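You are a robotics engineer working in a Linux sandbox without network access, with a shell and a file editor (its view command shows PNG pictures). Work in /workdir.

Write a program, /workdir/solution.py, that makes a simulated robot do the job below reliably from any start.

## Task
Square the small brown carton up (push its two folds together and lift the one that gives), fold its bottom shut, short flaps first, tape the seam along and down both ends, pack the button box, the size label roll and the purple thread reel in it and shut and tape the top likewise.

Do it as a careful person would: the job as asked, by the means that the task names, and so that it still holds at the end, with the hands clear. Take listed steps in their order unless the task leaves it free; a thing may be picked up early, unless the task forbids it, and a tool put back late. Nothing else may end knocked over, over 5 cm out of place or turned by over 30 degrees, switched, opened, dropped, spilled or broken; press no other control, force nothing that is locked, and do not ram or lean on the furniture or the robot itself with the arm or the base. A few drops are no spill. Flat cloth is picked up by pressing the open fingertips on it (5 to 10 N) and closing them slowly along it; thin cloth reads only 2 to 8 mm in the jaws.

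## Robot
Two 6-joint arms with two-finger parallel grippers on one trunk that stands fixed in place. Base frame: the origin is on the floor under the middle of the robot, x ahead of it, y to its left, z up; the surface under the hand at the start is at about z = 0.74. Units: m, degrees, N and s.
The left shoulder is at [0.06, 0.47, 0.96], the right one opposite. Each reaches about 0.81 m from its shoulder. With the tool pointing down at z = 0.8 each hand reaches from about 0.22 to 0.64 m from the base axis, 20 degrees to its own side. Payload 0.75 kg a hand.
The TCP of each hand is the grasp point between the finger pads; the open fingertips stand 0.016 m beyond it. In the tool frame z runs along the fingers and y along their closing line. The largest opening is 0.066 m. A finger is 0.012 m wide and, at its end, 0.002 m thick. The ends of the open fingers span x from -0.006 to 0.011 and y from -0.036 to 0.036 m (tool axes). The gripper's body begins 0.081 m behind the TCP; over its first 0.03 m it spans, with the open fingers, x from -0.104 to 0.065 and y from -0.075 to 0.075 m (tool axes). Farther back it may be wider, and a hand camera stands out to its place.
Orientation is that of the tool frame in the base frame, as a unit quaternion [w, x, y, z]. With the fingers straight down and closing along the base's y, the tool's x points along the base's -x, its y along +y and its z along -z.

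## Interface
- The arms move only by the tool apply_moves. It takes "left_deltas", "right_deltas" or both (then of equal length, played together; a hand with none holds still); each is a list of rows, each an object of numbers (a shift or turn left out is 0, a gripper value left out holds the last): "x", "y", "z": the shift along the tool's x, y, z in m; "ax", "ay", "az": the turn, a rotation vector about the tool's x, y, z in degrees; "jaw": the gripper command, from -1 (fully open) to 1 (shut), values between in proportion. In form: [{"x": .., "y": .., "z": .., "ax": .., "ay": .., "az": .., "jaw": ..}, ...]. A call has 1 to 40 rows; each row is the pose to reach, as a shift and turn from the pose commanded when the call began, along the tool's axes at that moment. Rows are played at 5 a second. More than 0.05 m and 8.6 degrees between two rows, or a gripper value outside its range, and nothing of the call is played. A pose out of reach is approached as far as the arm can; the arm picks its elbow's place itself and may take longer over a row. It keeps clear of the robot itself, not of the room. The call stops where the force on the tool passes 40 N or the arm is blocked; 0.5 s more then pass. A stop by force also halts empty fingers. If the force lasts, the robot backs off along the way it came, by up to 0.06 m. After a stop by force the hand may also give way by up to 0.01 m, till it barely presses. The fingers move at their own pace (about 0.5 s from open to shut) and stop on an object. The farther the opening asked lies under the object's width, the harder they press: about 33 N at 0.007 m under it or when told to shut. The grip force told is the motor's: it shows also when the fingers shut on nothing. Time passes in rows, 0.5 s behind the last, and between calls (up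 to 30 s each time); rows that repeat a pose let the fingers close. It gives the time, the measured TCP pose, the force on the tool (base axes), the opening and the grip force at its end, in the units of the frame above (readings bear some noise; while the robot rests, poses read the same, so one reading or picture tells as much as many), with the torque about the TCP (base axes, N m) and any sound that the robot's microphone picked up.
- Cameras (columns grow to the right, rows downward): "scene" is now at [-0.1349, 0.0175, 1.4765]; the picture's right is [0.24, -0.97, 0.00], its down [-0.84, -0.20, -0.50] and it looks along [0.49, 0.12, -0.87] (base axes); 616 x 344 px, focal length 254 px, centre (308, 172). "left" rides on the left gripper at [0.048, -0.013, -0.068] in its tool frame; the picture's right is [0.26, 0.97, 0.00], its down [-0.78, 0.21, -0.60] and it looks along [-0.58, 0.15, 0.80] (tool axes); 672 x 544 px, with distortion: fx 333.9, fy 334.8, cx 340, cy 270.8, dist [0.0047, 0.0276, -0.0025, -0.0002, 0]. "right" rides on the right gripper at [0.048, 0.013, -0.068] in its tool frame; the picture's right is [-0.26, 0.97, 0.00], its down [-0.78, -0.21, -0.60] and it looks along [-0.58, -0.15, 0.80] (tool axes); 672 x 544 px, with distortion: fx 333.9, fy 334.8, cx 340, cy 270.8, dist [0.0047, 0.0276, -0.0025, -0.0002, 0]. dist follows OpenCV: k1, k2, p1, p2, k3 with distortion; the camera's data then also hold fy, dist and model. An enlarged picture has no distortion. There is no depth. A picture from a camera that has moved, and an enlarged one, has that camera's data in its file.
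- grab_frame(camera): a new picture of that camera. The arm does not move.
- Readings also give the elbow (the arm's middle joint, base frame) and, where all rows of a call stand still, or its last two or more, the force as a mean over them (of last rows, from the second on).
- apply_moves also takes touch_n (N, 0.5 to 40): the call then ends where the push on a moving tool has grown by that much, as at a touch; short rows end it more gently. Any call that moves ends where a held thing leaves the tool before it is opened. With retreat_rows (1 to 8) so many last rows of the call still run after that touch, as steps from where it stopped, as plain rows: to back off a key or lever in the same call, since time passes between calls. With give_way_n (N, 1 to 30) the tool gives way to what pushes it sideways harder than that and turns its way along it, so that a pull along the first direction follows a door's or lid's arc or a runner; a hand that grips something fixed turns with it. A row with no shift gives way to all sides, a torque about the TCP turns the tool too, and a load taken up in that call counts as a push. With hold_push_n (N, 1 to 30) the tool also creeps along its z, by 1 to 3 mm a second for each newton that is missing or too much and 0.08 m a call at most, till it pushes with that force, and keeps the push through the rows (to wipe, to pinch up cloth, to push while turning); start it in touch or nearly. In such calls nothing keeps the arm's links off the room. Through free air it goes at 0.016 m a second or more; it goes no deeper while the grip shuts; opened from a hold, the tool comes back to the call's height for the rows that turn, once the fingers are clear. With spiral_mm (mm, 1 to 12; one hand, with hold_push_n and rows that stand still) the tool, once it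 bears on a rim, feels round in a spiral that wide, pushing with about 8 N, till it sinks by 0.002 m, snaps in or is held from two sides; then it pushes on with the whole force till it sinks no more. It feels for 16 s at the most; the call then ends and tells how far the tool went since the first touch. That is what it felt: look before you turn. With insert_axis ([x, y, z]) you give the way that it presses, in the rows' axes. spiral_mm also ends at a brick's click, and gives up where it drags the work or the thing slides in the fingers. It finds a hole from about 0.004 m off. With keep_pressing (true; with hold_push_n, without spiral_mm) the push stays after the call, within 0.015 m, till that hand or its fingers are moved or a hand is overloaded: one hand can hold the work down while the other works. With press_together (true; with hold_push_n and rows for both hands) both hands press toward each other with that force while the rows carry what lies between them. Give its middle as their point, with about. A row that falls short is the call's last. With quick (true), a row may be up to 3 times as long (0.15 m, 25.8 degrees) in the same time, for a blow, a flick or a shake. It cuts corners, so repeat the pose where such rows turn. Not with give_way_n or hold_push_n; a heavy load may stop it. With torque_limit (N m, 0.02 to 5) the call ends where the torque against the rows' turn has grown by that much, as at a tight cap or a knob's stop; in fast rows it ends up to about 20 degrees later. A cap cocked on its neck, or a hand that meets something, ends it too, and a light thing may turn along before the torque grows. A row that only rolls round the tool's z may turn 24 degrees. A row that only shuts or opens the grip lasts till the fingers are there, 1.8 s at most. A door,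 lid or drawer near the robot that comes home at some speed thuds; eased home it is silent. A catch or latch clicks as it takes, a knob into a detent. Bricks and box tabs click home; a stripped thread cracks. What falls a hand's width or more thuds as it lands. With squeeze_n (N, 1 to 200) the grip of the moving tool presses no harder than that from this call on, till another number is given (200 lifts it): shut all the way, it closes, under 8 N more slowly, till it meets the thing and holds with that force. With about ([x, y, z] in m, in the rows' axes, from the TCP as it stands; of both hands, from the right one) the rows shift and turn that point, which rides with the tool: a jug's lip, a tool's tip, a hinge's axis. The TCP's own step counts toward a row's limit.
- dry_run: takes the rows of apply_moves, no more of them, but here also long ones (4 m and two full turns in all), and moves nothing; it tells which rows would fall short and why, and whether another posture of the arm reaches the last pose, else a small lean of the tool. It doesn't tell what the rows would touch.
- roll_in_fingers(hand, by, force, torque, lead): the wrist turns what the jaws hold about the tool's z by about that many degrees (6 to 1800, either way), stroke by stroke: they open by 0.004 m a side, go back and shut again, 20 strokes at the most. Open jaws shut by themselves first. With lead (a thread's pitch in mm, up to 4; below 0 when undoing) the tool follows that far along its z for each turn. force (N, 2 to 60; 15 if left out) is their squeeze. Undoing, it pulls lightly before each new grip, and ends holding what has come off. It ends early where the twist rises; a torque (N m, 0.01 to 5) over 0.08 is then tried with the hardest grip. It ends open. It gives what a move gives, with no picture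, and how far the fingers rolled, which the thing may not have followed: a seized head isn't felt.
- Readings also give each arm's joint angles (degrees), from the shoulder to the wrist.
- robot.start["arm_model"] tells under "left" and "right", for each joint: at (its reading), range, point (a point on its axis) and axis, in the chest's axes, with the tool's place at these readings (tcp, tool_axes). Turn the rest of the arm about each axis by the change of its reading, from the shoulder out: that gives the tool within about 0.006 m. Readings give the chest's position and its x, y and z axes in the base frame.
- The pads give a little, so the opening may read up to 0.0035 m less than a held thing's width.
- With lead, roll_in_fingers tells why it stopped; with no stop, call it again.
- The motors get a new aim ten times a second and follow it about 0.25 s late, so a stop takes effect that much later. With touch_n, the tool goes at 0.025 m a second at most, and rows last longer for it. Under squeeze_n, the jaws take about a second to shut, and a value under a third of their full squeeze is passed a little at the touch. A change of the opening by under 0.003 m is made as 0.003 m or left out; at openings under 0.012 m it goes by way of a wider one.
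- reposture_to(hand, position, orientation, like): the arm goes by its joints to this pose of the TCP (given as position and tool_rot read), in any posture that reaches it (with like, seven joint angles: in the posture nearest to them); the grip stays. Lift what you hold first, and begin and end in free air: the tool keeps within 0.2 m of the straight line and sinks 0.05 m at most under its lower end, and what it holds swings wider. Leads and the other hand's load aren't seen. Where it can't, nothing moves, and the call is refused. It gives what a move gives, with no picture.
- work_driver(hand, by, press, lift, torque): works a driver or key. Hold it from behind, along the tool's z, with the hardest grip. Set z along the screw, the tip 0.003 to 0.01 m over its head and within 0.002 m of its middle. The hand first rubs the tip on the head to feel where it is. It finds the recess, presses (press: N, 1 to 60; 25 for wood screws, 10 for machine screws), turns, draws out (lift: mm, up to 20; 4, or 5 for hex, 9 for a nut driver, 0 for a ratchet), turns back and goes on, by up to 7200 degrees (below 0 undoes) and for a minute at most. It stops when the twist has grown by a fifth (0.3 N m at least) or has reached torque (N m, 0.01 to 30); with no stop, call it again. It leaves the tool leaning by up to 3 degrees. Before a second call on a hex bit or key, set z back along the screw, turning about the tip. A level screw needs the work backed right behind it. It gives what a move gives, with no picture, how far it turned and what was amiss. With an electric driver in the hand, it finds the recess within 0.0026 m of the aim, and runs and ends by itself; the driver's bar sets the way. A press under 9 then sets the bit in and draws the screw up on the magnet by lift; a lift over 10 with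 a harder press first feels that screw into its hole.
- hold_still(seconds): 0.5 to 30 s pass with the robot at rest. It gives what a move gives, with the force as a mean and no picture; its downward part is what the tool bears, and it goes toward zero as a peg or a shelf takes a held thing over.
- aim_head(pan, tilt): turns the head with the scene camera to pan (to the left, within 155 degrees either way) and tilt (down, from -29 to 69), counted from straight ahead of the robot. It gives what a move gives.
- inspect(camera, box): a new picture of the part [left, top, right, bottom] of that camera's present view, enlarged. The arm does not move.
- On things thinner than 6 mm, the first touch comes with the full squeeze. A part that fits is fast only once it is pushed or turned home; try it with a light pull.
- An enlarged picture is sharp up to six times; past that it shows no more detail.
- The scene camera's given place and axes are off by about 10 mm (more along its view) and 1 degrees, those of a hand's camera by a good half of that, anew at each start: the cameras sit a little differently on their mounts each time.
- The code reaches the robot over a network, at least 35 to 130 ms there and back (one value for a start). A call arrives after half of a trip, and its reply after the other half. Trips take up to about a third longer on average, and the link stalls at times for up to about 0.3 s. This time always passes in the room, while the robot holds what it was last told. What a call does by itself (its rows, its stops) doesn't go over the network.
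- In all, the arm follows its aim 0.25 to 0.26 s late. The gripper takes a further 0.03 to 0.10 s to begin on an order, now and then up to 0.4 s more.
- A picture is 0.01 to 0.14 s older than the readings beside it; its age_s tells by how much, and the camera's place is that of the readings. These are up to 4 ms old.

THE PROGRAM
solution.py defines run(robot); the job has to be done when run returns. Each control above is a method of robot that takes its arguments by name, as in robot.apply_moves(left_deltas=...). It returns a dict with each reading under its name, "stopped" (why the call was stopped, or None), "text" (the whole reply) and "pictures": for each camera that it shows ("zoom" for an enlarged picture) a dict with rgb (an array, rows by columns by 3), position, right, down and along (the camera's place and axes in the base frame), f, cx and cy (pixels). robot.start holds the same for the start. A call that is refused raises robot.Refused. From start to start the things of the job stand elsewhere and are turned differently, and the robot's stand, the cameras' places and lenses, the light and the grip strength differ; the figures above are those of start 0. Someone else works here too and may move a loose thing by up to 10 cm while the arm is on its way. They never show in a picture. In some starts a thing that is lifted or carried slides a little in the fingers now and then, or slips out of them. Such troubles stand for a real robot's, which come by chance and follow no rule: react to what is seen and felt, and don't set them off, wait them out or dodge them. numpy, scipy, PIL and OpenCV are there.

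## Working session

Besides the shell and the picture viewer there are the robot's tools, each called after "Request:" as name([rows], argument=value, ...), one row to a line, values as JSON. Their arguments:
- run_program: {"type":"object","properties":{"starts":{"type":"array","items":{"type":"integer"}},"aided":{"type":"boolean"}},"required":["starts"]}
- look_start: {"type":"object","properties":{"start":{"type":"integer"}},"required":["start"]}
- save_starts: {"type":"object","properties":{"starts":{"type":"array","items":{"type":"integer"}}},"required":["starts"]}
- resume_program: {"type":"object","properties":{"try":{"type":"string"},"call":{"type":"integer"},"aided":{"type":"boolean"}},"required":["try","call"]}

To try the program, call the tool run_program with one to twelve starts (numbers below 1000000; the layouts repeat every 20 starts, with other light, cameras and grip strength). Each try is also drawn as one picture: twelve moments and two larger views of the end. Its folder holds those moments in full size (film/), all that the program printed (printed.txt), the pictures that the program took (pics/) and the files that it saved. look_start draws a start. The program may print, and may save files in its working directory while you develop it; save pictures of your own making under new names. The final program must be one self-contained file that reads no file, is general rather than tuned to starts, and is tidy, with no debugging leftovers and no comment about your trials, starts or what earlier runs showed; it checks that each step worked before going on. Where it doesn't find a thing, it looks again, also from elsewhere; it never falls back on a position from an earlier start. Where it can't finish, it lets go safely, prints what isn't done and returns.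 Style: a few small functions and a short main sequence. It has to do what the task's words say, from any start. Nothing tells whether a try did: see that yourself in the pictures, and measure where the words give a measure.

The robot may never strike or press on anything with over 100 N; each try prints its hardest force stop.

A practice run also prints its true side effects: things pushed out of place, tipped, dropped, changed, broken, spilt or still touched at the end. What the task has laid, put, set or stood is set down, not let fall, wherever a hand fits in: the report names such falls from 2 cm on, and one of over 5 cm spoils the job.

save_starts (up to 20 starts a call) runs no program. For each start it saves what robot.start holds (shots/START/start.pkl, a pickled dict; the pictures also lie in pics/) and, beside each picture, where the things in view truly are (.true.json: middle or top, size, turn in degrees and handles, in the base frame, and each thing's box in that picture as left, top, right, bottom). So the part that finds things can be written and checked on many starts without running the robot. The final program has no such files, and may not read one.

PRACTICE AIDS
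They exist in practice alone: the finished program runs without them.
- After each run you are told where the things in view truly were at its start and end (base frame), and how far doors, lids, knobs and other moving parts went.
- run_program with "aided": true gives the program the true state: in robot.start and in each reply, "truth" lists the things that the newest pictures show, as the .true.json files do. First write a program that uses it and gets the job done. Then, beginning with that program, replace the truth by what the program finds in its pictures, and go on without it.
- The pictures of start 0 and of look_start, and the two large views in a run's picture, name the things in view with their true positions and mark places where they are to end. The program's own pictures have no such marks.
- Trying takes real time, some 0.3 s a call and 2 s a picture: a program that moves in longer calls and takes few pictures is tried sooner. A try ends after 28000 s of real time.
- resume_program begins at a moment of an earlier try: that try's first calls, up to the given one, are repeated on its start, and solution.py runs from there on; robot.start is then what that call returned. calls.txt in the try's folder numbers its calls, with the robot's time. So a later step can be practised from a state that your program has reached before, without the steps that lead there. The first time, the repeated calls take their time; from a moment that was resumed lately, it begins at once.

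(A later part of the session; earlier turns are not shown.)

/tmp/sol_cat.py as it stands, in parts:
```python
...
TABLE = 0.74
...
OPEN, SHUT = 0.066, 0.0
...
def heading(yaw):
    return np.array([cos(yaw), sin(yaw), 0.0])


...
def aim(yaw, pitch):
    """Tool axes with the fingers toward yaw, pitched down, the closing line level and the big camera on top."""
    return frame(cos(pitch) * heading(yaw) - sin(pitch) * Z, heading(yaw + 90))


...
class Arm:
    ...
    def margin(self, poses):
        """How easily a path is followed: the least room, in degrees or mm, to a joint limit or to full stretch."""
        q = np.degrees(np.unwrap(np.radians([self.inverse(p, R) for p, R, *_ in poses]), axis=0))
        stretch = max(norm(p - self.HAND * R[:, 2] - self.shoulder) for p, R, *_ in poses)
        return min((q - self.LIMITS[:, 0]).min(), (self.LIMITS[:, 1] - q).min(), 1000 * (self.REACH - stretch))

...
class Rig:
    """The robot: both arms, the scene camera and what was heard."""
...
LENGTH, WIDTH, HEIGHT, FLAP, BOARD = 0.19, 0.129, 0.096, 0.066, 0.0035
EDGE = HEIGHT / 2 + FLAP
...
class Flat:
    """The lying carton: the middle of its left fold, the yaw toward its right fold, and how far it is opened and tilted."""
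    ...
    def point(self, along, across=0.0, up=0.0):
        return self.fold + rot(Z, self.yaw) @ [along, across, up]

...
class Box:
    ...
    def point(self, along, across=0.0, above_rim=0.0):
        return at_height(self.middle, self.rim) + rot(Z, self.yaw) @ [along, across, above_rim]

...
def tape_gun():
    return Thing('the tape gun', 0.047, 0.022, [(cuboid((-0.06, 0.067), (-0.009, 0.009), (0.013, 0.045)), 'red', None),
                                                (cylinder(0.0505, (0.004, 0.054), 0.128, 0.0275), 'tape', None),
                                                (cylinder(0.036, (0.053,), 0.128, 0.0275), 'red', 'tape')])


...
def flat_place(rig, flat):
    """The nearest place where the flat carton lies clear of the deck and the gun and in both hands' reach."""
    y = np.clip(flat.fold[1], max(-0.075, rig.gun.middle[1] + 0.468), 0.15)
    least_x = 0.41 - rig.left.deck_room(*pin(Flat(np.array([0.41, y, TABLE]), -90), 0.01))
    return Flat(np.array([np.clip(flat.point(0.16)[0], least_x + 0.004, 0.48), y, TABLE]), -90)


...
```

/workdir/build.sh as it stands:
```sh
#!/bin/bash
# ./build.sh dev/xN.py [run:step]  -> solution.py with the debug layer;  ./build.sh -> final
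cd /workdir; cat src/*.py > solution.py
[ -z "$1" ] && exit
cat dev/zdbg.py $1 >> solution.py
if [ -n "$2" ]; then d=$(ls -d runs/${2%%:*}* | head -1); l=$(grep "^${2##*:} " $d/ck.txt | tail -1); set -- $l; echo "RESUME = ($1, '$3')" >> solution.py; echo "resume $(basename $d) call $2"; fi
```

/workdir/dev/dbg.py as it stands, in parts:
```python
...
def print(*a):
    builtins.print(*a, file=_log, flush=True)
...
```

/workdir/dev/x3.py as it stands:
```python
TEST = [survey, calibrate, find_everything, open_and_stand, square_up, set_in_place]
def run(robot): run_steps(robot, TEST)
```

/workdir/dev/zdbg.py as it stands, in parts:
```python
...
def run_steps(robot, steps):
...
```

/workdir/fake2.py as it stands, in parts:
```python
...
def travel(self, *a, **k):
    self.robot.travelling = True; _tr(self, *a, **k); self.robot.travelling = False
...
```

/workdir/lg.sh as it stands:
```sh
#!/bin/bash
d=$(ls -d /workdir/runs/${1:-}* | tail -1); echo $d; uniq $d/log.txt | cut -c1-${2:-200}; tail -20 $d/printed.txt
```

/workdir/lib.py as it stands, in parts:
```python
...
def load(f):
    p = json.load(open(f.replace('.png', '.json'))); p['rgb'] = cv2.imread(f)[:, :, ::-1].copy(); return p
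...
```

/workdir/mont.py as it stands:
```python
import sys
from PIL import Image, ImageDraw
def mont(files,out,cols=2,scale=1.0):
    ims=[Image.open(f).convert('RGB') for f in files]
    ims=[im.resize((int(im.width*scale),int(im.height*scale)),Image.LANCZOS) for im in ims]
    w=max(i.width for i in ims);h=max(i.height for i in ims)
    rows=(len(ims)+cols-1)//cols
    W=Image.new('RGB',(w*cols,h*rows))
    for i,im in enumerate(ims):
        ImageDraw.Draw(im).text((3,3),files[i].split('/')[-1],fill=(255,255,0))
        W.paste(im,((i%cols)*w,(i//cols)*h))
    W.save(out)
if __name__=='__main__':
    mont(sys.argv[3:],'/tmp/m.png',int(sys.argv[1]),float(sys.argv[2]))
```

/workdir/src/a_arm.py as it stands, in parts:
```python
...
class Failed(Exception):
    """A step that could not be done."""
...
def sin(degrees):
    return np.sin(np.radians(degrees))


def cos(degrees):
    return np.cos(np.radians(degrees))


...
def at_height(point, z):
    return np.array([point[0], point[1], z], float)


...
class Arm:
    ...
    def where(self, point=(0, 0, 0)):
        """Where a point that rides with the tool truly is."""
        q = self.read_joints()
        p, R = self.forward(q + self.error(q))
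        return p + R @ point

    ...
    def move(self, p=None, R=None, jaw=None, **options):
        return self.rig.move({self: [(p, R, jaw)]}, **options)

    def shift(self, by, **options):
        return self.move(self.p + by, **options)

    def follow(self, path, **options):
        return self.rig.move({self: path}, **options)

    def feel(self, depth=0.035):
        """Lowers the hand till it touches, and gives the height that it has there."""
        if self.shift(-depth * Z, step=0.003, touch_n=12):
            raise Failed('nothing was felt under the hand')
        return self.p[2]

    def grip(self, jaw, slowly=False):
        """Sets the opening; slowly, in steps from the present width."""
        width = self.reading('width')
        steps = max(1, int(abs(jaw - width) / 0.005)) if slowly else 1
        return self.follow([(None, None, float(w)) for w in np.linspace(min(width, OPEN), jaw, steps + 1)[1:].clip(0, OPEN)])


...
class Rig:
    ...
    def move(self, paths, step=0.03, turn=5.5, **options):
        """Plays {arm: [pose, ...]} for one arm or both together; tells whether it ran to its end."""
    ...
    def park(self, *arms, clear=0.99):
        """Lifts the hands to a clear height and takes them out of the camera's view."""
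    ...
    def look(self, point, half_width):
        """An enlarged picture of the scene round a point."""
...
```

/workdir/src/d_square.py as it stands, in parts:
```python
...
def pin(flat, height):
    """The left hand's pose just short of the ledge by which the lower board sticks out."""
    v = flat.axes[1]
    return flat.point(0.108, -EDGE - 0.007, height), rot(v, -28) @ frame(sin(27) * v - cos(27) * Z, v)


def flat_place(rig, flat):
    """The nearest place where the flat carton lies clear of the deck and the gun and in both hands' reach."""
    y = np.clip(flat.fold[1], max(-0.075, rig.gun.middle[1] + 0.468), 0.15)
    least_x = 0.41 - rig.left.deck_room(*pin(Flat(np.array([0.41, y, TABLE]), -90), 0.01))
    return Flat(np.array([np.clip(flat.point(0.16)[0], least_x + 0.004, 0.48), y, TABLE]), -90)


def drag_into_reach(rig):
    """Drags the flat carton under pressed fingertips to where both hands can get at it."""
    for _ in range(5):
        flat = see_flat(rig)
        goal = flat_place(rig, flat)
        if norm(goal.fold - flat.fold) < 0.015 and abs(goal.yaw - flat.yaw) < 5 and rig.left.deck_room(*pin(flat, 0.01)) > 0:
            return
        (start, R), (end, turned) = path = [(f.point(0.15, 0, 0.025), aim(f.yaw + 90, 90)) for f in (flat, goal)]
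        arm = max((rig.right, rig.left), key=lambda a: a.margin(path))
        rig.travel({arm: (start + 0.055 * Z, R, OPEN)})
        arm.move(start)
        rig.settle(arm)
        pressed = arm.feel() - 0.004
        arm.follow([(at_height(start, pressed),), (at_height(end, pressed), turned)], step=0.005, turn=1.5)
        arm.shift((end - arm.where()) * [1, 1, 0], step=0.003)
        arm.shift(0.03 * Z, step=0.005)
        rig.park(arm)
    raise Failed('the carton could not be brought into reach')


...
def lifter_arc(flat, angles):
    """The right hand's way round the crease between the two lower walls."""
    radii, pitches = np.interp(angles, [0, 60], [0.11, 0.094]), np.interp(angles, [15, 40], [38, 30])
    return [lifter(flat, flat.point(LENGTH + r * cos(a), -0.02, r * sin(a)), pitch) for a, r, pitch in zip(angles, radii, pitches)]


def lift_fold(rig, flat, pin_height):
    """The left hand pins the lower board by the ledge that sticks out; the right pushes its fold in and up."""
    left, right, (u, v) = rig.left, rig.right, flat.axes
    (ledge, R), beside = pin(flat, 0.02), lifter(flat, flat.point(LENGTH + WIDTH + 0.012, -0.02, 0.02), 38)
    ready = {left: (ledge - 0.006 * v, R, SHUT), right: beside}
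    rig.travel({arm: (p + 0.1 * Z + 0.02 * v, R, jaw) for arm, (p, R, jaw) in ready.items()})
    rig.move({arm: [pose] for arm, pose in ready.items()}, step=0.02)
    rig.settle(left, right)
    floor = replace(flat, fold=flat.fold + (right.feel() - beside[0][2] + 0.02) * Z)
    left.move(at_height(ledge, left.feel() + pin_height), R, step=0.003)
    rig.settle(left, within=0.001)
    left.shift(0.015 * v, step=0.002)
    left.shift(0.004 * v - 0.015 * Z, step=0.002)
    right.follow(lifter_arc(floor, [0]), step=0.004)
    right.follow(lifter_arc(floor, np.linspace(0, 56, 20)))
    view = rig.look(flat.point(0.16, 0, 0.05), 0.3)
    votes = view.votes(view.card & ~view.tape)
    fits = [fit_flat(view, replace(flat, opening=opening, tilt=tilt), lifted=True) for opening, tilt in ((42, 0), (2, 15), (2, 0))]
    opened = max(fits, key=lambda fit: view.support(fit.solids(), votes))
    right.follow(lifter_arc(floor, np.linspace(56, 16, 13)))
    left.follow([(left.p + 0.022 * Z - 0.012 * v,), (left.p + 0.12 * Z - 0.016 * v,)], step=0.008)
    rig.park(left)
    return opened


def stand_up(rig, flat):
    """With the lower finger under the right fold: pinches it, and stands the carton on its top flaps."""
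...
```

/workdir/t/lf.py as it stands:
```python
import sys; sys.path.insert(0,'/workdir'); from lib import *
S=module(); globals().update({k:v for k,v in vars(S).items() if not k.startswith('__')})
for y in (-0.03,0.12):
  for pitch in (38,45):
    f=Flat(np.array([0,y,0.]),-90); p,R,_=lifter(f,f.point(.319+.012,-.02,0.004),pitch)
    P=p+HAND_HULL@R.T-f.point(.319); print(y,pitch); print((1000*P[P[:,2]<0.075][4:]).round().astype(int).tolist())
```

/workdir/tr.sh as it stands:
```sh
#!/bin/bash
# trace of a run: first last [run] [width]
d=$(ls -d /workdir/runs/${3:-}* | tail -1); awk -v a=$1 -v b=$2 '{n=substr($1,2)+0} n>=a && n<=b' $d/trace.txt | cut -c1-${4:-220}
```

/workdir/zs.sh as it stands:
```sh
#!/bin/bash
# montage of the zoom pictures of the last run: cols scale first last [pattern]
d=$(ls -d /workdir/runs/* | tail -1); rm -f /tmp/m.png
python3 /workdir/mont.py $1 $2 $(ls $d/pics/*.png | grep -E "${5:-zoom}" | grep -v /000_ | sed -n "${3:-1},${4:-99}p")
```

```bash
cd /workdir; cat >> t/lf.py <<'E'
class Rb: start=pickle.load(open('/workdir/shots/0/start.pkl','rb'))
rig=Rig(Rb); rig.gun=tape_gun(); rig.gun.middle=np.array([.395,-.444,TABLE]); rig.gun.yaw=-6
f=Flat(np.array([.434,-.113,TABLE])-0.095*heading(-102),-102); g=flat_place(rig,f); print(f,g)
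E
python3 t/lf.py | tail -1; grep -n "def fake_flat" -A5 fake2.py
```

```text
Flat(fold=array([ 0.4538, -0.0201,  0.74  ]), yaw=-102, opening=2.0, tilt=0.0) Flat(fold=array([0.4206, 0.024 , 0.74  ]), yaw=-90, opening=2.0, tilt=0.0)
68:def fake_flat(rig):
69-    f = rig.carton; n_seen[0] += 1
70-    if n_seen[0] > 1: rig.carton = flat_place(rig, f)
71-    return rig.carton
72-S.see_flat = fake_flat; S.see_box = lambda rig, **k: rig.carton; S.locate = lambda *a, **k: None; S.fit_flat = lambda view, guess, **k: replace(guess, opening=42, tilt=0)
73-_v = {}
```

```bash
cd /workdir; python3 - <<'E'
s=open('src/d_square.py').read()
s=s.replace("rig.gun.middle[1] + 0.468), 0.15)","rig.gun.middle[1] + 0.473), 0.16)")
s=s.replace("-EDGE - 0.007, height)","-EDGE - 0.008, height)").replace("(ledge - 0.006 * v, R, SHUT)","(ledge, R, SHUT)")
s=s.replace("LENGTH + WIDTH + 0.012, -0.02, 0.02)","LENGTH + WIDTH + 0.01, -0.02, 0.02)")
a=s.index("        (start, R), (end, turned) = path"); b=s.index("        rig.travel({arm: (start + 0.055")
s=s[:a]+'''        ways = [(arm, [(f.point(along, 0, 0.025), aim(f.yaw + 90, 90)) for f in (flat, goal)])
                for along in (0.155, 0.2, 0.11) for arm in (rig.right, rig.left)]
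        arm, ((start, R), (end, turned)) = max(ways, key=lambda way: min(8, way[0].margin(way[1])))
'''+s[b:]
open('src/d_square.py','w').write(s)
E
python3 fake2.py dev/x3.py; ./build.sh dev/x3.py 051:3
```

```text
t=181
park                 L reach          -4 lay 13 @L reach | lays 13 lines L reach
3open_and_stand      L button box     -5 lay 1 @824 | lays 1 lines 823,824,832
3open_and_stand      R gun            -2 lay 7 @820 | lays 2,7 lines 820,825,841
3open_and_stand      L q2              2 lay 12 @824 | lays 12,13 lines 824
resume 051_start6 call 53
```

Request:
resume_program(try="051_start6", call=53, aided=true)

```text
start 6: the program ran to its end; ended at 389 s after 165 calls; force stops 0; side effects: none; picture: runs/052_start6/film.png
truly, at the start (base frame, m): small brown carton middle [0.477, -0.115, 0.742], turned -90.0 degrees; button box middle [0.369, 0.05, 0.756], turned -152.0 degrees; small brown carton inside top [0.435, -0.115, 0.808], turned -90.0 degrees; size label roll middle [0.498, 0.131, 0.755], turned 73.0 degrees; purple thread reel middle [0.507, 0.04, 0.769], turned -40.0 degrees; small brown carton left bottom flap middle [0.4, -0.085, 0.748], turned to 0.0 degrees (shut 90.0, open 0.0); small brown carton front bottom flap middle [0.396, -0.115, 0.742], turned to 0.0 degrees (shut 90.0, open 0.0); small brown carton back bottom flap middle [0.396, -0.245, 0.75], turned to 0.0 degrees (shut 90.0, open 0.0); green thumb knob middle [0.449, 0.21, 0.757], turned -90.0 degrees; small brown carton left wall middle [0.477, -0.085, 0.748], turned to 2.0 degrees (shut 90.0, open 0.0); blue thumb knob middle [0.501, 0.21, 0.757], turned -90.0 degrees; tension spring middle [0.449, 0.26, 0.757], turned -90.0 degrees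; small brown carton back wall middle [0.477, -0.245, 0.75], turned to 178.0 degrees (shut 90.0, open 0.0); tension spring middle [0.501, 0.26, 0.757], turned -90.0 degrees; yellow thumb knob middle [0.553, 0.21, 0.757], turned -90.0 degrees; spring peg board middle [0.527, 0.235, 0.747], turned -90.0 degrees
truly, at the end (base frame, m): small brown carton middle [0.491, -0.052, 0.742], turned -98.0 degrees; button box middle [0.362, 0.063, 0.756], turned -141.0 degrees; small brown carton inside top [0.449, -0.046, 0.808], turned -98.0 degrees; size label roll middle [0.498, 0.131, 0.755], turned 73.0 degrees; purple thread reel middle [0.518, 0.077, 0.769], turned -44.0 degrees; tension spring middle [0.449, 0.26, 0.757], turned -90.0 degrees; eyelet bar middle [0.462, 0.44, 0.75], turned -88.0 degrees; green thumb knob middle [0.449, 0.21, 0.757], turned -90.0 degrees; tension spring middle [0.501, 0.26, 0.757], turned -90.0 degrees; blue thumb knob middle [0.501, 0.21, 0.757], turned -90.0 degrees; red tape gun middle [0.526, -0.456, 0.769], turned 10.0 degrees; spring peg board middle [0.527, 0.235, 0.747], turned -90.0 degrees; tension spring middle [0.553, 0.26, 0.757], turned -90.0 degrees
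truly, parts that move: small brown carton left bottom flap turns from 90 (shut) to 0 (open) degrees: 0 at the start, -1.1 to 1 on the way, 0.1 at the end; small brown carton front bottom flap turns from 90 (shut) to 0 (open) degrees: 0 at the start, -0.6 to 1.1 on the way, 0.3 at the end; small brown carton back bottom flap turns from 90 (shut) to 0 (open) degrees: 0 at the start, 0 to 1.5 on the way, 0.2 at the end; small brown carton left wall turns from 90 (shut) to 0 (open) degrees: 2 at the start, 2 to 6.7 on the way, 2 at the end; small brown carton back wall turns from 90 (shut) to 0 (open) degrees: 178 at the start, 173.3 to 178 on the way, 178 at the end; small brown carton left top flap turns from 90 (shut) to 0 (open) degrees: 0 at the start, -0.2 to 0.2 on the way, -0 at the end; small brown carton back top flap turns from 90 (shut) to 0 (open) degrees: 0 at the start, 0 to 0.3 on the way, 0.1 at the end; small brown carton front top flap turns from 90 (shut) to 0 (open) degrees: 0 at the start, -0.1 to 0.7 on the way, 0.4 at the end
```

```bash
cd /workdir; ./lg.sh | head -30; ./tr.sh 54 165 "" 170 | grep -v "park\|look\|travel"; ./zs.sh 4 0.6 1 12
```

```text
/workdir/runs/052_start6
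== 3 open_and_stand #53 t=58
    flat (477 -114) yaw -90.1 err (0 1) -0.1
  #71 heard thud
    opened 22 tilt 8
    flat (496 -64) yaw -88.2 err (1 1) -0.2
    opened 4 tilt 18
    flat (504 -103) yaw -88.4 err (1 0) -0.4
    flat (486 -103) yaw -90.6 err (0 1) 0.4
    opened 2 tilt 15
    flat (504 -46) yaw -94.0 err (1 1) 0.0
    flat (497 -49) yaw -96.7 err (1 0) -0.7
    flat (495 -50) yaw -97.9 err (1 1) 0.1
    flat (494 -51) yaw -98.0 err (1 1) -0.0
    flat (491 -51) yaw -98.4 err (1 1) -0.4
Traceback (most recent call last):
  File "solution.py", line 1193, in run_steps
    step(rig); tr()
    ~~~~^^^^^
  File "solution.py", line 857, in open_and_stand
    drag_into_reach(rig)
    ~~~~~~~~~~~~~~~^^^^^
  File "solution.py", line 793, in drag_into_reach
    raise Failed('the carton could not be brought into reach')
<run_path>.Failed: the carton could not be brought into reach

     true (491 -52 742) yaw -98.0 tilt 0 z [0.74, 0.743];baw=178.0 lw=2.0
#57 t68 lift_fold815<open_and_858 |L (353 -121 749) e(-2 6 -11) F(1 -2 3) w0 |R (453 -328 781) e(-4 0 -5) F(3 -1 0) w66
#58 t68 settle295<lift_fold816 |L (354 -125 757) e(-1 2 -3) F(-5 14 3) w0 |R (457 -328 786) e(0 0 0) F(-2 0 -6) w66
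#59 t69 settle295<lift_fold816 |L (355 -127 759) e(1 0 -1) F(-4 11 3) w0
#60 t72 feel215<lift_fold817 |R (457 -328 768) e(1 0 17) F(-2 0 -1) w66 STOP stopped in row 9 (right hand): the force on the to
#61 t74 feel215<lift_fold818 |L (356 -126 753) e(1 1 28) F(-1 2 -1) w0 STOP stopped in row 5 (left hand): the force on the too
#62 t75 lift_fold818<open_and_858 |L (355 -127 762) e(0 -1 1) F(6 -15 -6) w0
#63 t76 settle295<lift_fold819 |L (354 -128 762) e(-1 -1 1) F(5 -13 -5) w0
#64 t76 settle295<lift_fold819 |L (354 -128 761) e(-1 -1 0) F(3 -11 -7) w0
#65 t77 settle295<lift_fold819 |L (355 -127 761) e(0 0 0) F(4 -15 -7) w0
#66 t79 lift_fold820<open_and_858 |L (369 -127 766) e(-1 0 5) F(-7 14 5) w0
#67 t82 lift_fold821<open_and_858 |L (373 -131 757) e(-1 -4 11) F(-5 12 8) w0 || (478 -117 742) y-90 t0 z(740 744) 
#68 t84 lift_fold822<open_and_858 |R (462 -316 768) e(6 -18 0) F(1 -6 -2) w66 || (480 -112 743) y-89 t1 z(741 746) 
#69 t88 lift_fold823<open_and_858 |R (457 -249 850) e(0 -4 1) F(0 -2 -7) w66 || (482 -50 809) y-92 t29 z(771 847) 
#71 t92 lift_fold828<open_and_858 |R (457 -291 798) e(1 0 1) F(-6 0 2) w66 || (495 -65 742) y-88 t0 z(740 743)  HEARD thud
#72 t96 lift_fold829<open_and_858 |L (359 -124 865) e(1 3 -1) F(0 0 -6) w0
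#76 t107 open_and_861 |R (460 -350 819) e(0 1 2) F(-2 1 -7) w66
#82 t122 lift_fold815<open_and_858 |L (372 -75 750) e(-2 6 -10) F(1 -1 3) w0 |R (480 -279 780) e(-3 0 -6) F(3 -1 4) w66
#83 t122 settle295<lift_fold816 |L (374 -79 756) e(-1 2 -4) F(-2 4 -4) w0 |R (481 -279 785) e(-1 -1 -1) F(-1 0 -6) w66
#84 t123 settle295<lift_fold816 |L (374 -79 757) e(0 2 -3) F(0 2 -5) w0 |R (482 -278 786) e(0 0 0) F(-1 -2 -6) w66
#85 t124 settle295<lift_fold816 |L (375 -82 760) e(1 -1 0) F(-1 2 -3) w0
#86 t127 feel215<lift_fold817 |R (482 -278 767) e(-1 1 16) F(-3 -1 2) w65 STOP stopped in row 9 (right hand): the force on the to
#87 t129 feel215<lift_fold818 |L (375 -80 747) e(1 1 22) F(-1 3 0) w0 STOP stopped in row 5 (left hand): the force on the too
#88 t130 lift_fold818<open_and_858 |L (374 -80 752) e(0 1 0) F(6 -12 -7) w0
#89 t131 settle295<lift_fold819 |L (373 -81 753) e(-1 0 0) F(-3 8 1) w0
#90 t132 settle295<lift_fold819 |L (374 -82 754) e(0 -1 2) F(-4 8 3) w0
#91 t132 settle295<lift_fold819 |L (374 -83 755) e(0 -2 2) F(1 -1 3) w0
#92 t133 settle295<lift_fold819 |L (374 -81 752) e(0 0 0) F(2 -3 2) w0
#93 t135 lift_fold820<open_and_858 |L (387 -82 753) e(-3 -1 1) F(-6 11 4) w0 || (496 -65 742) y-88 t0 z(740 743) 
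#94 t138 lift_fold821<open_and_858 |L (393 -87 750) e(0 -7 12) F(-5 10 10) w0 || (503 -70 742) y-89 t0 z(740 744) 
#95 t140 lift_fold822<open_and_858 |R (486 -256 767) e(5 -7 0) F(-3 -4 4) w66 || (504 -66 742) y-88 t0 z(740 744) lw=7
#96 t144 lift_fold823<open_and_858 |R (481 -199 849) e(1 -3 0) F(-1 -3 -7) w66 || (510 -37 768) y-89 t16 z(740 795) lw=6
#98 t148 lift_fold828<open_and_858 |R (481 -241 798) e(0 0 2) F(-7 -1 5) w66 || (509 -51 751) y-89 t6 z(740 762) lw=6
#99 t152 lift_fold829<open_and_858 |L (378 -77 853) e(0 3 -4) F(0 0 -6) w0 || (509 -51 751) y-89 t5 z(740 761) lw=6
#103 t162 open_and_861 |R (482 -300 817) e(0 1 1) F(6 0 -7) w66 || (504 -105 756) y-88 t9 z(740 772) lw=6
#109 t176 drag_into786<open_and_857 |R (500 -164 757) e(-6 -2 -8) F(2 0 4) w66
#110 t177 settle295<drag_into787 |R (505 -165 762) e(-1 -2 -3) F(-10 -6 2) w66
#111 t178 settle295<drag_into787 |R (507 -164 765) e(1 -1 0) F(-10 -6 1) w66
#112 t178 settle295<drag_into787 |R (505 -163 764) e(0 -1 -1) F(11 6 -3) w66
#113 t179 settle295<drag_into787 |R (506 -162 766) e(0 1 1) F(-5 -4 -2) w66
#114 t182 feel215<drag_into788 |R (508 -160 751) e(2 2 21) F(10 7 2) w66 || (504 -102 742) y-88 t0 z(740 743)  STOP stopped in row 10 (right hand): the force on the t
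#115 t184 drag_into789<open_and_857 |R (483 -163 751) e(3 -1 5) F(11 7 -2) w66 || (488 -105 742) y-90 t0 z(740 744) 
#116 t185 drag_into790<open_and_857 |R (480 -163 751) e(4 -1 5) F(11 6 -2) w66 || (486 -104 742) y-91 t0 z(740 743) 
#117 t187 drag_into791<open_and_857 |R (477 -162 778) e(0 0 1) F(3 0 -5) w66
#123 t204 lift_fold815<open_and_858 |L (362 -110 753) e(-2 5 -7) F(2 -1 3) w0 |R (460 -317 782) e(-4 -1 -4) F(3 -1 4) w66
#124 t205 settle295<lift_fold816 |L (363 -113 756) e(-1 2 -4) F(-4 10 3) w0 |R (464 -317 785) e(0 0 -1) F(-2 -1 -6) w66
#125 t205 settle295<lift_fold816 |L (364 -115 758) e(0 0 -2) F(-2 10 2) w0
#126 t206 settle295<lift_fold816 |L (364 -115 760) e(0 0 0) F(-1 2 -2) w0
#127 t209 feel215<lift_fold817 |R (465 -317 767) e(0 0 16) F(-3 -1 1) w65 STOP stopped in row 9 (right hand): the force on the to
#128 t211 feel215<lift_fold818 |L (364 -115 747) e(0 0 22) F(1 -1 0) w0 STOP stopped in row 7 (left hand): the force on the too
#129 t212 lift_fold818<open_and_858 |L (364 -114 756) e(0 1 0) F(5 -14 -7) w0
#130 t215 lift_fold820<open_and_858 |L (377 -116 760) e(-2 0 4) F(-7 14 4) w0
#131 t217 lift_fold821<open_and_858 |L (382 -122 756) e(-1 -6 15) F(-5 10 10) w0 || (489 -109 742) y-90 t0 z(740 744) 
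#132 t219 lift_fold822<open_and_858 |R (472 -303 768) e(8 -15 0) F(-6 -8 11) w66 || (492 -104 750) y-88 t4 z(745 755) 
#133 t224 lift_fold823<open_and_858 |R (465 -236 850) e(0 -1 1) F(0 -2 -7) w66 || (504 -48 766) y-92 t15 z(740 793) lw=3
#135 t228 lift_fold828<open_and_858 |R (465 -280 799) e(0 -1 2) F(-6 -1 4) w66 || (503 -47 742) y-94 t0 z(740 743) 
#136 t232 lift_fold829<open_and_858 |L (367 -113 860) e(0 3 -1) F(0 -2 -6) w0
#140 t242 open_and_861 |R (462 -339 819) e(-1 1 2) F(6 1 -7) w66
#147 t256 drag_into786<open_and_857 |R (494 -106 755) e(-6 0 -10) F(1 1 3) w66
#148 t257 settle295<drag_into787 |R (501 -109 762) e(1 -3 -3) F(-11 -8 2) w66
#149 t258 settle295<drag_into787 |R (500 -107 764) e(0 -2 -1) F(-12 -11 2) w66
#150 t259 settle295<drag_into787 |R (500 -106 765) e(0 0 0) F(-12 -12 2) w66
#151 t262 feel215<drag_into788 |R (502 -103 751) e(3 3 21) F(10 8 1) w66 || (506 -45 742) y-94 t0 z(740 743)  STOP stopped in row 11 (right hand): the force on the t
#152 t264 drag_into789<open_and_857 |R (484 -107 752) e(4 -1 5) F(13 9 -2) w66 || (498 -48 742) y-96 t0 z(740 743) 
#153 t265 drag_into790<open_and_857 |R (480 -106 751) e(3 -1 4) F(14 11 -3) w66 || (497 -49 742) y-96 t0 z(740 744) 
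#154 t266 drag_into791<open_and_857 |R (476 -105 777) e(-1 0 0) F(1 0 -6) w66 || (496 -49 742) y-96 t0 z(740 743) 
#162 t285 drag_into786<open_and_857 |R (484 -111 756) e(-6 -3 -9) F(1 2 3) w66
#163 t285 settle295<drag_into787 |R (490 -111 762) e(0 -3 -3) F(-12 -9 2) w66
#164 t286 settle295<drag_into787 |R (491 -109 765) e(1 -1 0) F(-12 -11 2) w66
#165 t287 settle295<drag_into787 |R (491 -108 766) e(1 0 1) F(8 6 -1) w66
```

View /tmp/m.png

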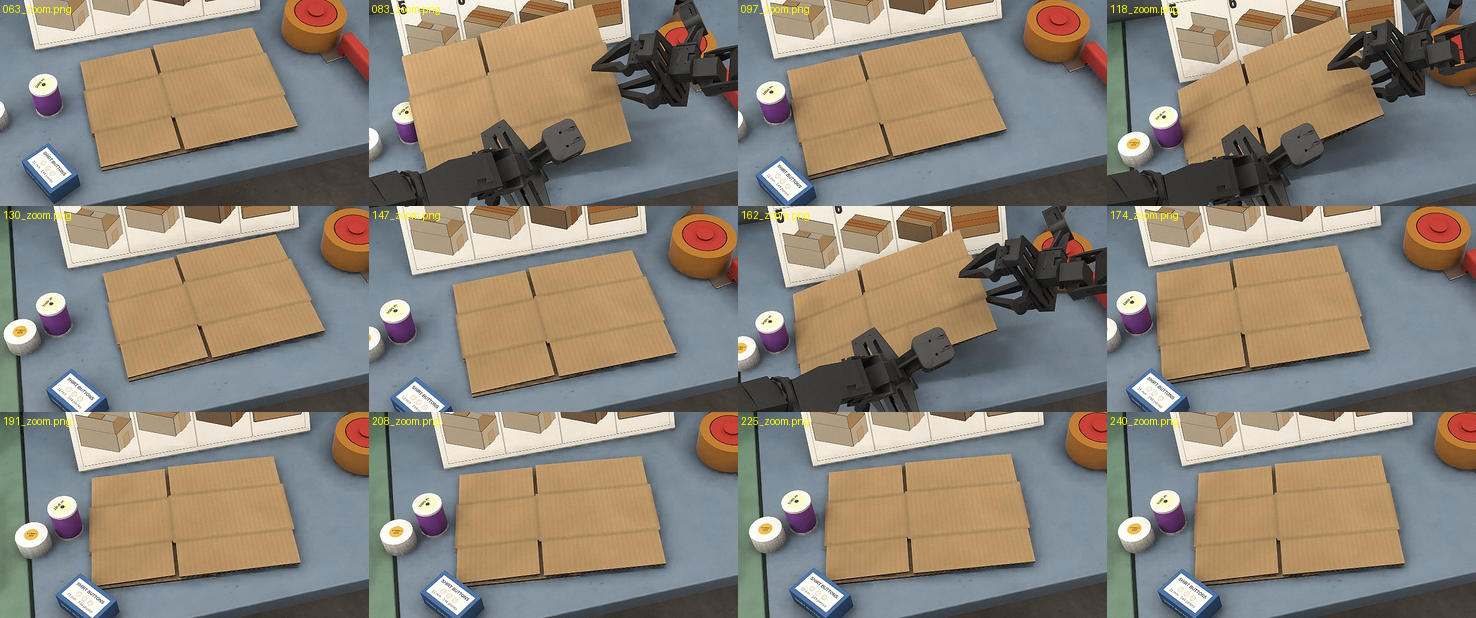

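```bash
cd /workdir; python3 - <<'E'
s=open('src/a_arm.py').read()
a=s.index("    def feel(self"); b=s.index("    def grip(self")
s=s[:a]+'''    def creep(self, points):
        """Goes through points that lie close together, correcting its aim at each."""
        for p in points:
            self.move(p, step=0.003)
            self.bias = self.bias + 0.8 * (self.p - self.where())

    def feel(self):
        """Lowers the hand till it touches, twice at the same height, and gives that height."""
        for _ in range(4):
            height = self.p[2]
            if not self.shift(-0.03 * Z, step=0.003, touch_n=12) and self.p[2] > height - 0.002:
                return self.p[2]
        raise Failed('nothing was felt under the hand')

'''+s[b:]
open('src/a_arm.py','w').write(s)
s=open('src/d_square.py').read()
s=s.replace("arm.feel() - 0.004","arm.feel() - 0.012")
s=s.replace("arm.shift(0.03 * Z, step=0.005)\n        rig.park(arm)","arm.shift(0.04 * Z, step=0.005)\n        rig.park(arm)")
s=s.replace("[0.11, 0.094]","[0.115, 0.106]").replace("r * cos(a), -0.02, r * sin(a))","r * cos(a), -0.07, r * sin(a))").replace("LENGTH + WIDTH + 0.01, -0.02, 0.02)","LENGTH + WIDTH + 0.008, -0.07, 0.02)")
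a=s.index("    left.move(at_height(ledge, left.feel()"); b=s.index("    view = rig.look(flat.point(0.16, 0, 0.05), 0.3)")
s=s[:a]+'''    ledge = at_height(ledge, left.feel() + pin_height)
    left.move(ledge + 0.016 * Z - 0.003 * v, R, step=0.005)
    left.creep([ledge + ahead * v + up * Z for ahead, up in ((-0.002, 0.009), (0, 0.004), (0.003, 0.001), (0.006, 0), (0.01, 0), (0.014, -0.001))])
    left.follow([(left.p + 0.004 * v - 0.008 * Z,), (left.p + 0.008 * v - 0.024 * Z,)], step=0.002)
    right.follow(lifter_arc(floor, [0]), step=0.004)
    for a in range(0, 48, 12):
        rig.move({right: lifter_arc(floor, np.linspace(a + 2, a + 12, 6)), left: [(left.p + k * v,) for k in np.linspace(0, 0.003, 6)]})
        rig.look(flat.point(0.16, 0, 0.05), 0.24)
'''+s[b:]
s=s.replace("np.linspace(56, 16, 13)","np.linspace(48, 16, 11)")
s=s.replace("left.p + 0.022 * Z - 0.012 * v,), (left.p + 0.12 * Z - 0.016 * v,)","left.p + 0.03 * Z - 0.028 * v,), (left.p + 0.13 * Z - 0.03 * v,)")
open('src/d_square.py','w').write(s)
E
cat > dev/x3.py <<'E'
def once(rig):
    drag_into_reach(rig); flat = lift_fold(rig, rig.carton, 0.007)
    assert flat.opening > 25 and stand_up(rig, flat)
TEST = [survey, calibrate, find_everything, once, square_up, set_in_place]
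def run(robot): run_steps(robot, TEST)
E
./build.sh dev/x3.py 051:3
```

```text
resume 051_start6 call 53
```

Request:
resume_program(try="051_start6", call=53, aided=true)

```text
start 6: the program ran to its end; ended at 146 s after 46 calls; force stops 0; side effects: none; picture: runs/053_start6/film.png
truly, at the start (base frame, m): small brown carton middle [0.477, -0.115, 0.742], turned -90.0 degrees; button box middle [0.369, 0.05, 0.756], turned -152.0 degrees; small brown carton inside top [0.435, -0.115, 0.808], turned -90.0 degrees; size label roll middle [0.498, 0.131, 0.755], turned 73.0 degrees; purple thread reel middle [0.507, 0.04, 0.769], turned -40.0 degrees; small brown carton left bottom flap middle [0.4, -0.085, 0.748], turned to 0.0 degrees (shut 90.0, open 0.0); small brown carton front bottom flap middle [0.396, -0.115, 0.742], turned to 0.0 degrees (shut 90.0, open 0.0); small brown carton back bottom flap middle [0.396, -0.245, 0.75], turned to 0.0 degrees (shut 90.0, open 0.0); green thumb knob middle [0.449, 0.21, 0.757], turned -90.0 degrees; small brown carton left wall middle [0.477, -0.085, 0.748], turned to 2.0 degrees (shut 90.0, open 0.0); blue thumb knob middle [0.501, 0.21, 0.757], turned -90.0 degrees; tension spring middle [0.449, 0.26, 0.757], turned -90.0 degrees; small brown carton back wall middle [0.477, -0.245, 0.75], turned to 178.0 degrees (shut 90.0, open 0.0); tension spring middle [0.501, 0.26, 0.757], turned -90.0 degrees; yellow thumb knob middle [0.553, 0.21, 0.757], turned -90.0 degrees; spring peg board middle [0.527, 0.235, 0.747], turned -90.0 degrees
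truly, at the end (base frame, m): small brown carton middle [0.392, -0.196, 0.026], turned -69.0 degrees; button box middle [0.369, 0.051, 0.756], turned -153.0 degrees; small brown carton inside top [0.431, -0.181, -0.04], turned -69.0 degrees; size label roll middle [0.498, 0.131, 0.755], turned 73.0 degrees; purple thread reel middle [0.507, 0.04, 0.769], turned -40.0 degrees; tension spring middle [0.449, 0.26, 0.757], turned -90.0 degrees; eyelet bar middle [0.462, 0.44, 0.75], turned -88.0 degrees; green thumb knob middle [0.449, 0.21, 0.757], turned -90.0 degrees; blue thumb knob middle [0.501, 0.21, 0.757], turned -90.0 degrees; red tape gun middle [0.526, -0.456, 0.769], turned 10.0 degrees; spring peg board middle [0.527, 0.235, 0.747], turned -90.0 degrees; yellow t-shirt middle [0.536, -0.707, 0.763], its own corners (two of the hem, then the upper outer ends) [[0.447, -0.727, 0.742], [0.517, -0.786, 0.755], [0.591, -0.795, 0.751], [0.501, -0.606, 0.741]], the middle of its top edge [0.643, -0.74, 0.754], 24% lying open
truly, parts that move: small brown carton left bottom flap turns from 90 (shut) to 0 (open) degrees: 0 at the start, 0 to 0 on the way, 0 at the end; small brown carton front bottom flap turns from 90 (shut) to 0 (open) degrees: 0 at the start, -1.3 to 0 on the way, -0.1 at the end; small brown carton back bottom flap turns from 90 (shut) to 0 (open) degrees: 0 at the start, -2.6 to 1.1 on the way, -1.3 at the end; small brown carton left wall turns from 90 (shut) to 0 (open) degrees: 2 at the start, 2 to 51.3 on the way, 11.7 at the end; small brown carton back wall turns from 90 (shut) to 0 (open) degrees: 178 at the start, 128.7 to 178 on the way, 168.3 at the end; small brown carton right bottom flap turns from 90 (shut) to 0 (open) degrees: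 -0 at the start, -0.6 to 5.4 on the way, -0.6 at the end; small brown carton right wall turns from 90 (shut) to 0 (open) degrees: 2 at the start, 2 to 51.3 on the way, 11.7 at the end; small brown carton left top flap turns from 90 (shut) to 0 (open) degrees: 0 at the start, -0.2 to 0 on the way, -0.2 at the end
```

```bash
cd /workdir; ./lg.sh | grep -v STOP | head -30; ./tr.sh 59 130 "" 160 | grep -v "park\|look\|travel\|settle"; ./zs.sh 4 0.6 2 13
```

```text
/workdir/runs/053_start6
== 3 once #53 t=58
    flat (477 -114) yaw -90.4 err (0 1) -0.4
    opened 52 tilt 0
  #91 SHORT right hand out of reach, approached as far as the arm can: row 1 (row 1: the arm can't take that pose from this posture; short by 0.0 m and 4.0 degrees)
  #92 heard thud, thud
     true (392 -196 26) yaw -69.0 tilt 180 z [0.025, 0.028];babof=-1.3 batf=1.4 baw=168.3 lw=11.7 rbof=-0.6 rw=11.7
== 4 square_up #96 t=142
Traceback (most recent call last):
  File "solution.py", line 1203, in run_steps
    step(rig); tr()
    ~~~~^^^^^
  File "solution.py", line 907, in square_up
    box = see_box(rig)
  File "solution.py", line 1211, in g
    r = f(*a, **k); after(r, *a, **k); return r
  File "solution.py", line 752, in see_box
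    raise Failed('the carton was lost from sight')
<run_path>.Failed: the carton was lost from sight

     true (392 -196 26) yaw -69.0 tilt 180 z [0.025, 0.028];babof=-1.3 batf=1.4 baw=168.3 lw=11.7 rbof=-0.6 rw=11.7
#60 t72 feel223<lift_fold825 |R (407 -327 768) e(1 -1 12) F(-2 -1 0) w65 STOP stopped in row 8 (right hand): the force on the to
#61 t73 feel223<lift_fold825 |R (407 -327 768) e(0 0 30) F(-1 -2 2) w65 STOP stopped in row 3 (right hand): the force on the to
#62 t75 feel223<lift_fold826 |L (354 -128 746) e(-1 -2 16) F(-1 2 0) w0 STOP stopped in row 8 (left hand): the force on the too
#63 t76 feel223<lift_fold826 |L (355 -128 746) e(1 -1 30) F(-2 1 -1) w0 STOP stopped in row 3 (left hand): the force on the too
#64 t78 lift_fold827<once1253 |L (353 -125 770) e(1 1 1) F(6 -15 -7) w0
#65 t79 creep216<lift_fold828 |L (354 -128 769) e(1 -1 6) F(-4 13 5) w0
#66 t80 creep216<lift_fold828 |L (354 -128 760) e(-1 -2 2) F(-4 8 2) w0
#67 t82 creep216<lift_fold828 |L (357 -125 754) e(-1 1 -1) F(-5 11 5) w0
#68 t82 creep216<lift_fold828 |L (361 -125 752) e(0 1 -1) F(-5 10 4) w0
#69 t84 creep216<lift_fold828 |L (366 -127 753) e(0 0 0) F(-6 13 4) w0
#70 t84 creep216<lift_fold828 |L (368 -126 751) e(-2 0 -1) F(-6 13 4) w0 || (478 -115 742) y-90 t0 z(740 743) 
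#71 t88 lift_fold829<once1253 |L (379 -138 749) e(1 -12 21) F(-6 10 14) w0 || (489 -124 742) y-91 t0 z(740 744) 
#72 t90 lift_fold830<once1253 |R (408 -309 770) e(2 -6 1) F(1 -1 -6) w66 || (490 -124 742) y-90 t0 z(740 744) lw=7
#73 t92 lift_fold832<once1253 |L (380 -138 749) e(-1 -12 21) F(-7 13 14) w0 |R (407 -303 793) e(1 -4 1) F(5 -2 -10) w66 || (490 -124 742) y-90 t0 z(740 745) lw=
#75 t94 lift_fold832<once1253 |L (380 -139 749) e(-3 -13 21) F(-9 14 15) w0 |R (407 -296 815) e(1 -5 0) F(5 -1 -9) w66 || (491 -125 742) y-90 t0 z(740 745) lw=2
#77 t96 lift_fold832<once1253 |L (382 -140 749) e(-5 -14 21) F(-9 14 15) w0 |R (407 -286 834) e(0 -6 0) F(4 -3 -9) w66 || (492 -126 742) y-90 t0 z(740 744) lw=3
#79 t98 lift_fold832<once1253 |L (383 -141 749) e(-6 -14 21) F(-8 10 13) w0 |R (409 -270 851) e(2 -6 0) F(-1 -4 -8) w66 || (493 -125 742) y-90 t0 z(740 744) lw=
#82 t101 lift_fold838<once1253 |R (406 -297 800) e(0 0 1) F(-4 0 5) w66 || (494 -125 742) y-90 t0 z(740 744) lw=23
#83 t105 lift_fold839<once1253 |L (362 -123 853) e(2 3 -5) F(0 -1 -5) w0 || (489 -114 742) y-91 t0 z(740 744) lw=20
#87 t118 stand_up848<once1254 |R (494 -290 867) e(-2 0 1) F(0 0 4) w7 || (509 -87 779) y-78 t23 z(740 819) babof=-3 rbof=3
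#88 t121 stand_up853<once1254 |R (408 -338 920) e(-1 1 0) F(2 0 3) w7 || (424 -116 914) y-80 t2 z(909 919) rbof=2
#89 t125 stand_up854<once1254 |R (407 -340 919) e(-3 -1 -1) F(-7 1 1) w7 || (403 -115 907) y-90 t87 z(843 971) 
#90 t128 stand_up855<once1254 |R (417 -337 871) e(7 2 21) F(-1 -3 27) w7 || (415 -112 892) y-92 t89 z(828 957) batf=3 lw=2
#91 t130 grip231<stand_up857 |R (417 -337 872) e(7 2 22) F(-2 0 1) w12 || (281 -93 702) y-79 t73 z(645 759) lw=12
#92 t132 stand_up858<once1254 |R (407 -386 864) e(-10 1 -18) F(-7 3 4) w66 || (392 -196 26) y-69 t180 z(25 28) lw=12 HEARD thud, thud
#99 t146 wait274
```

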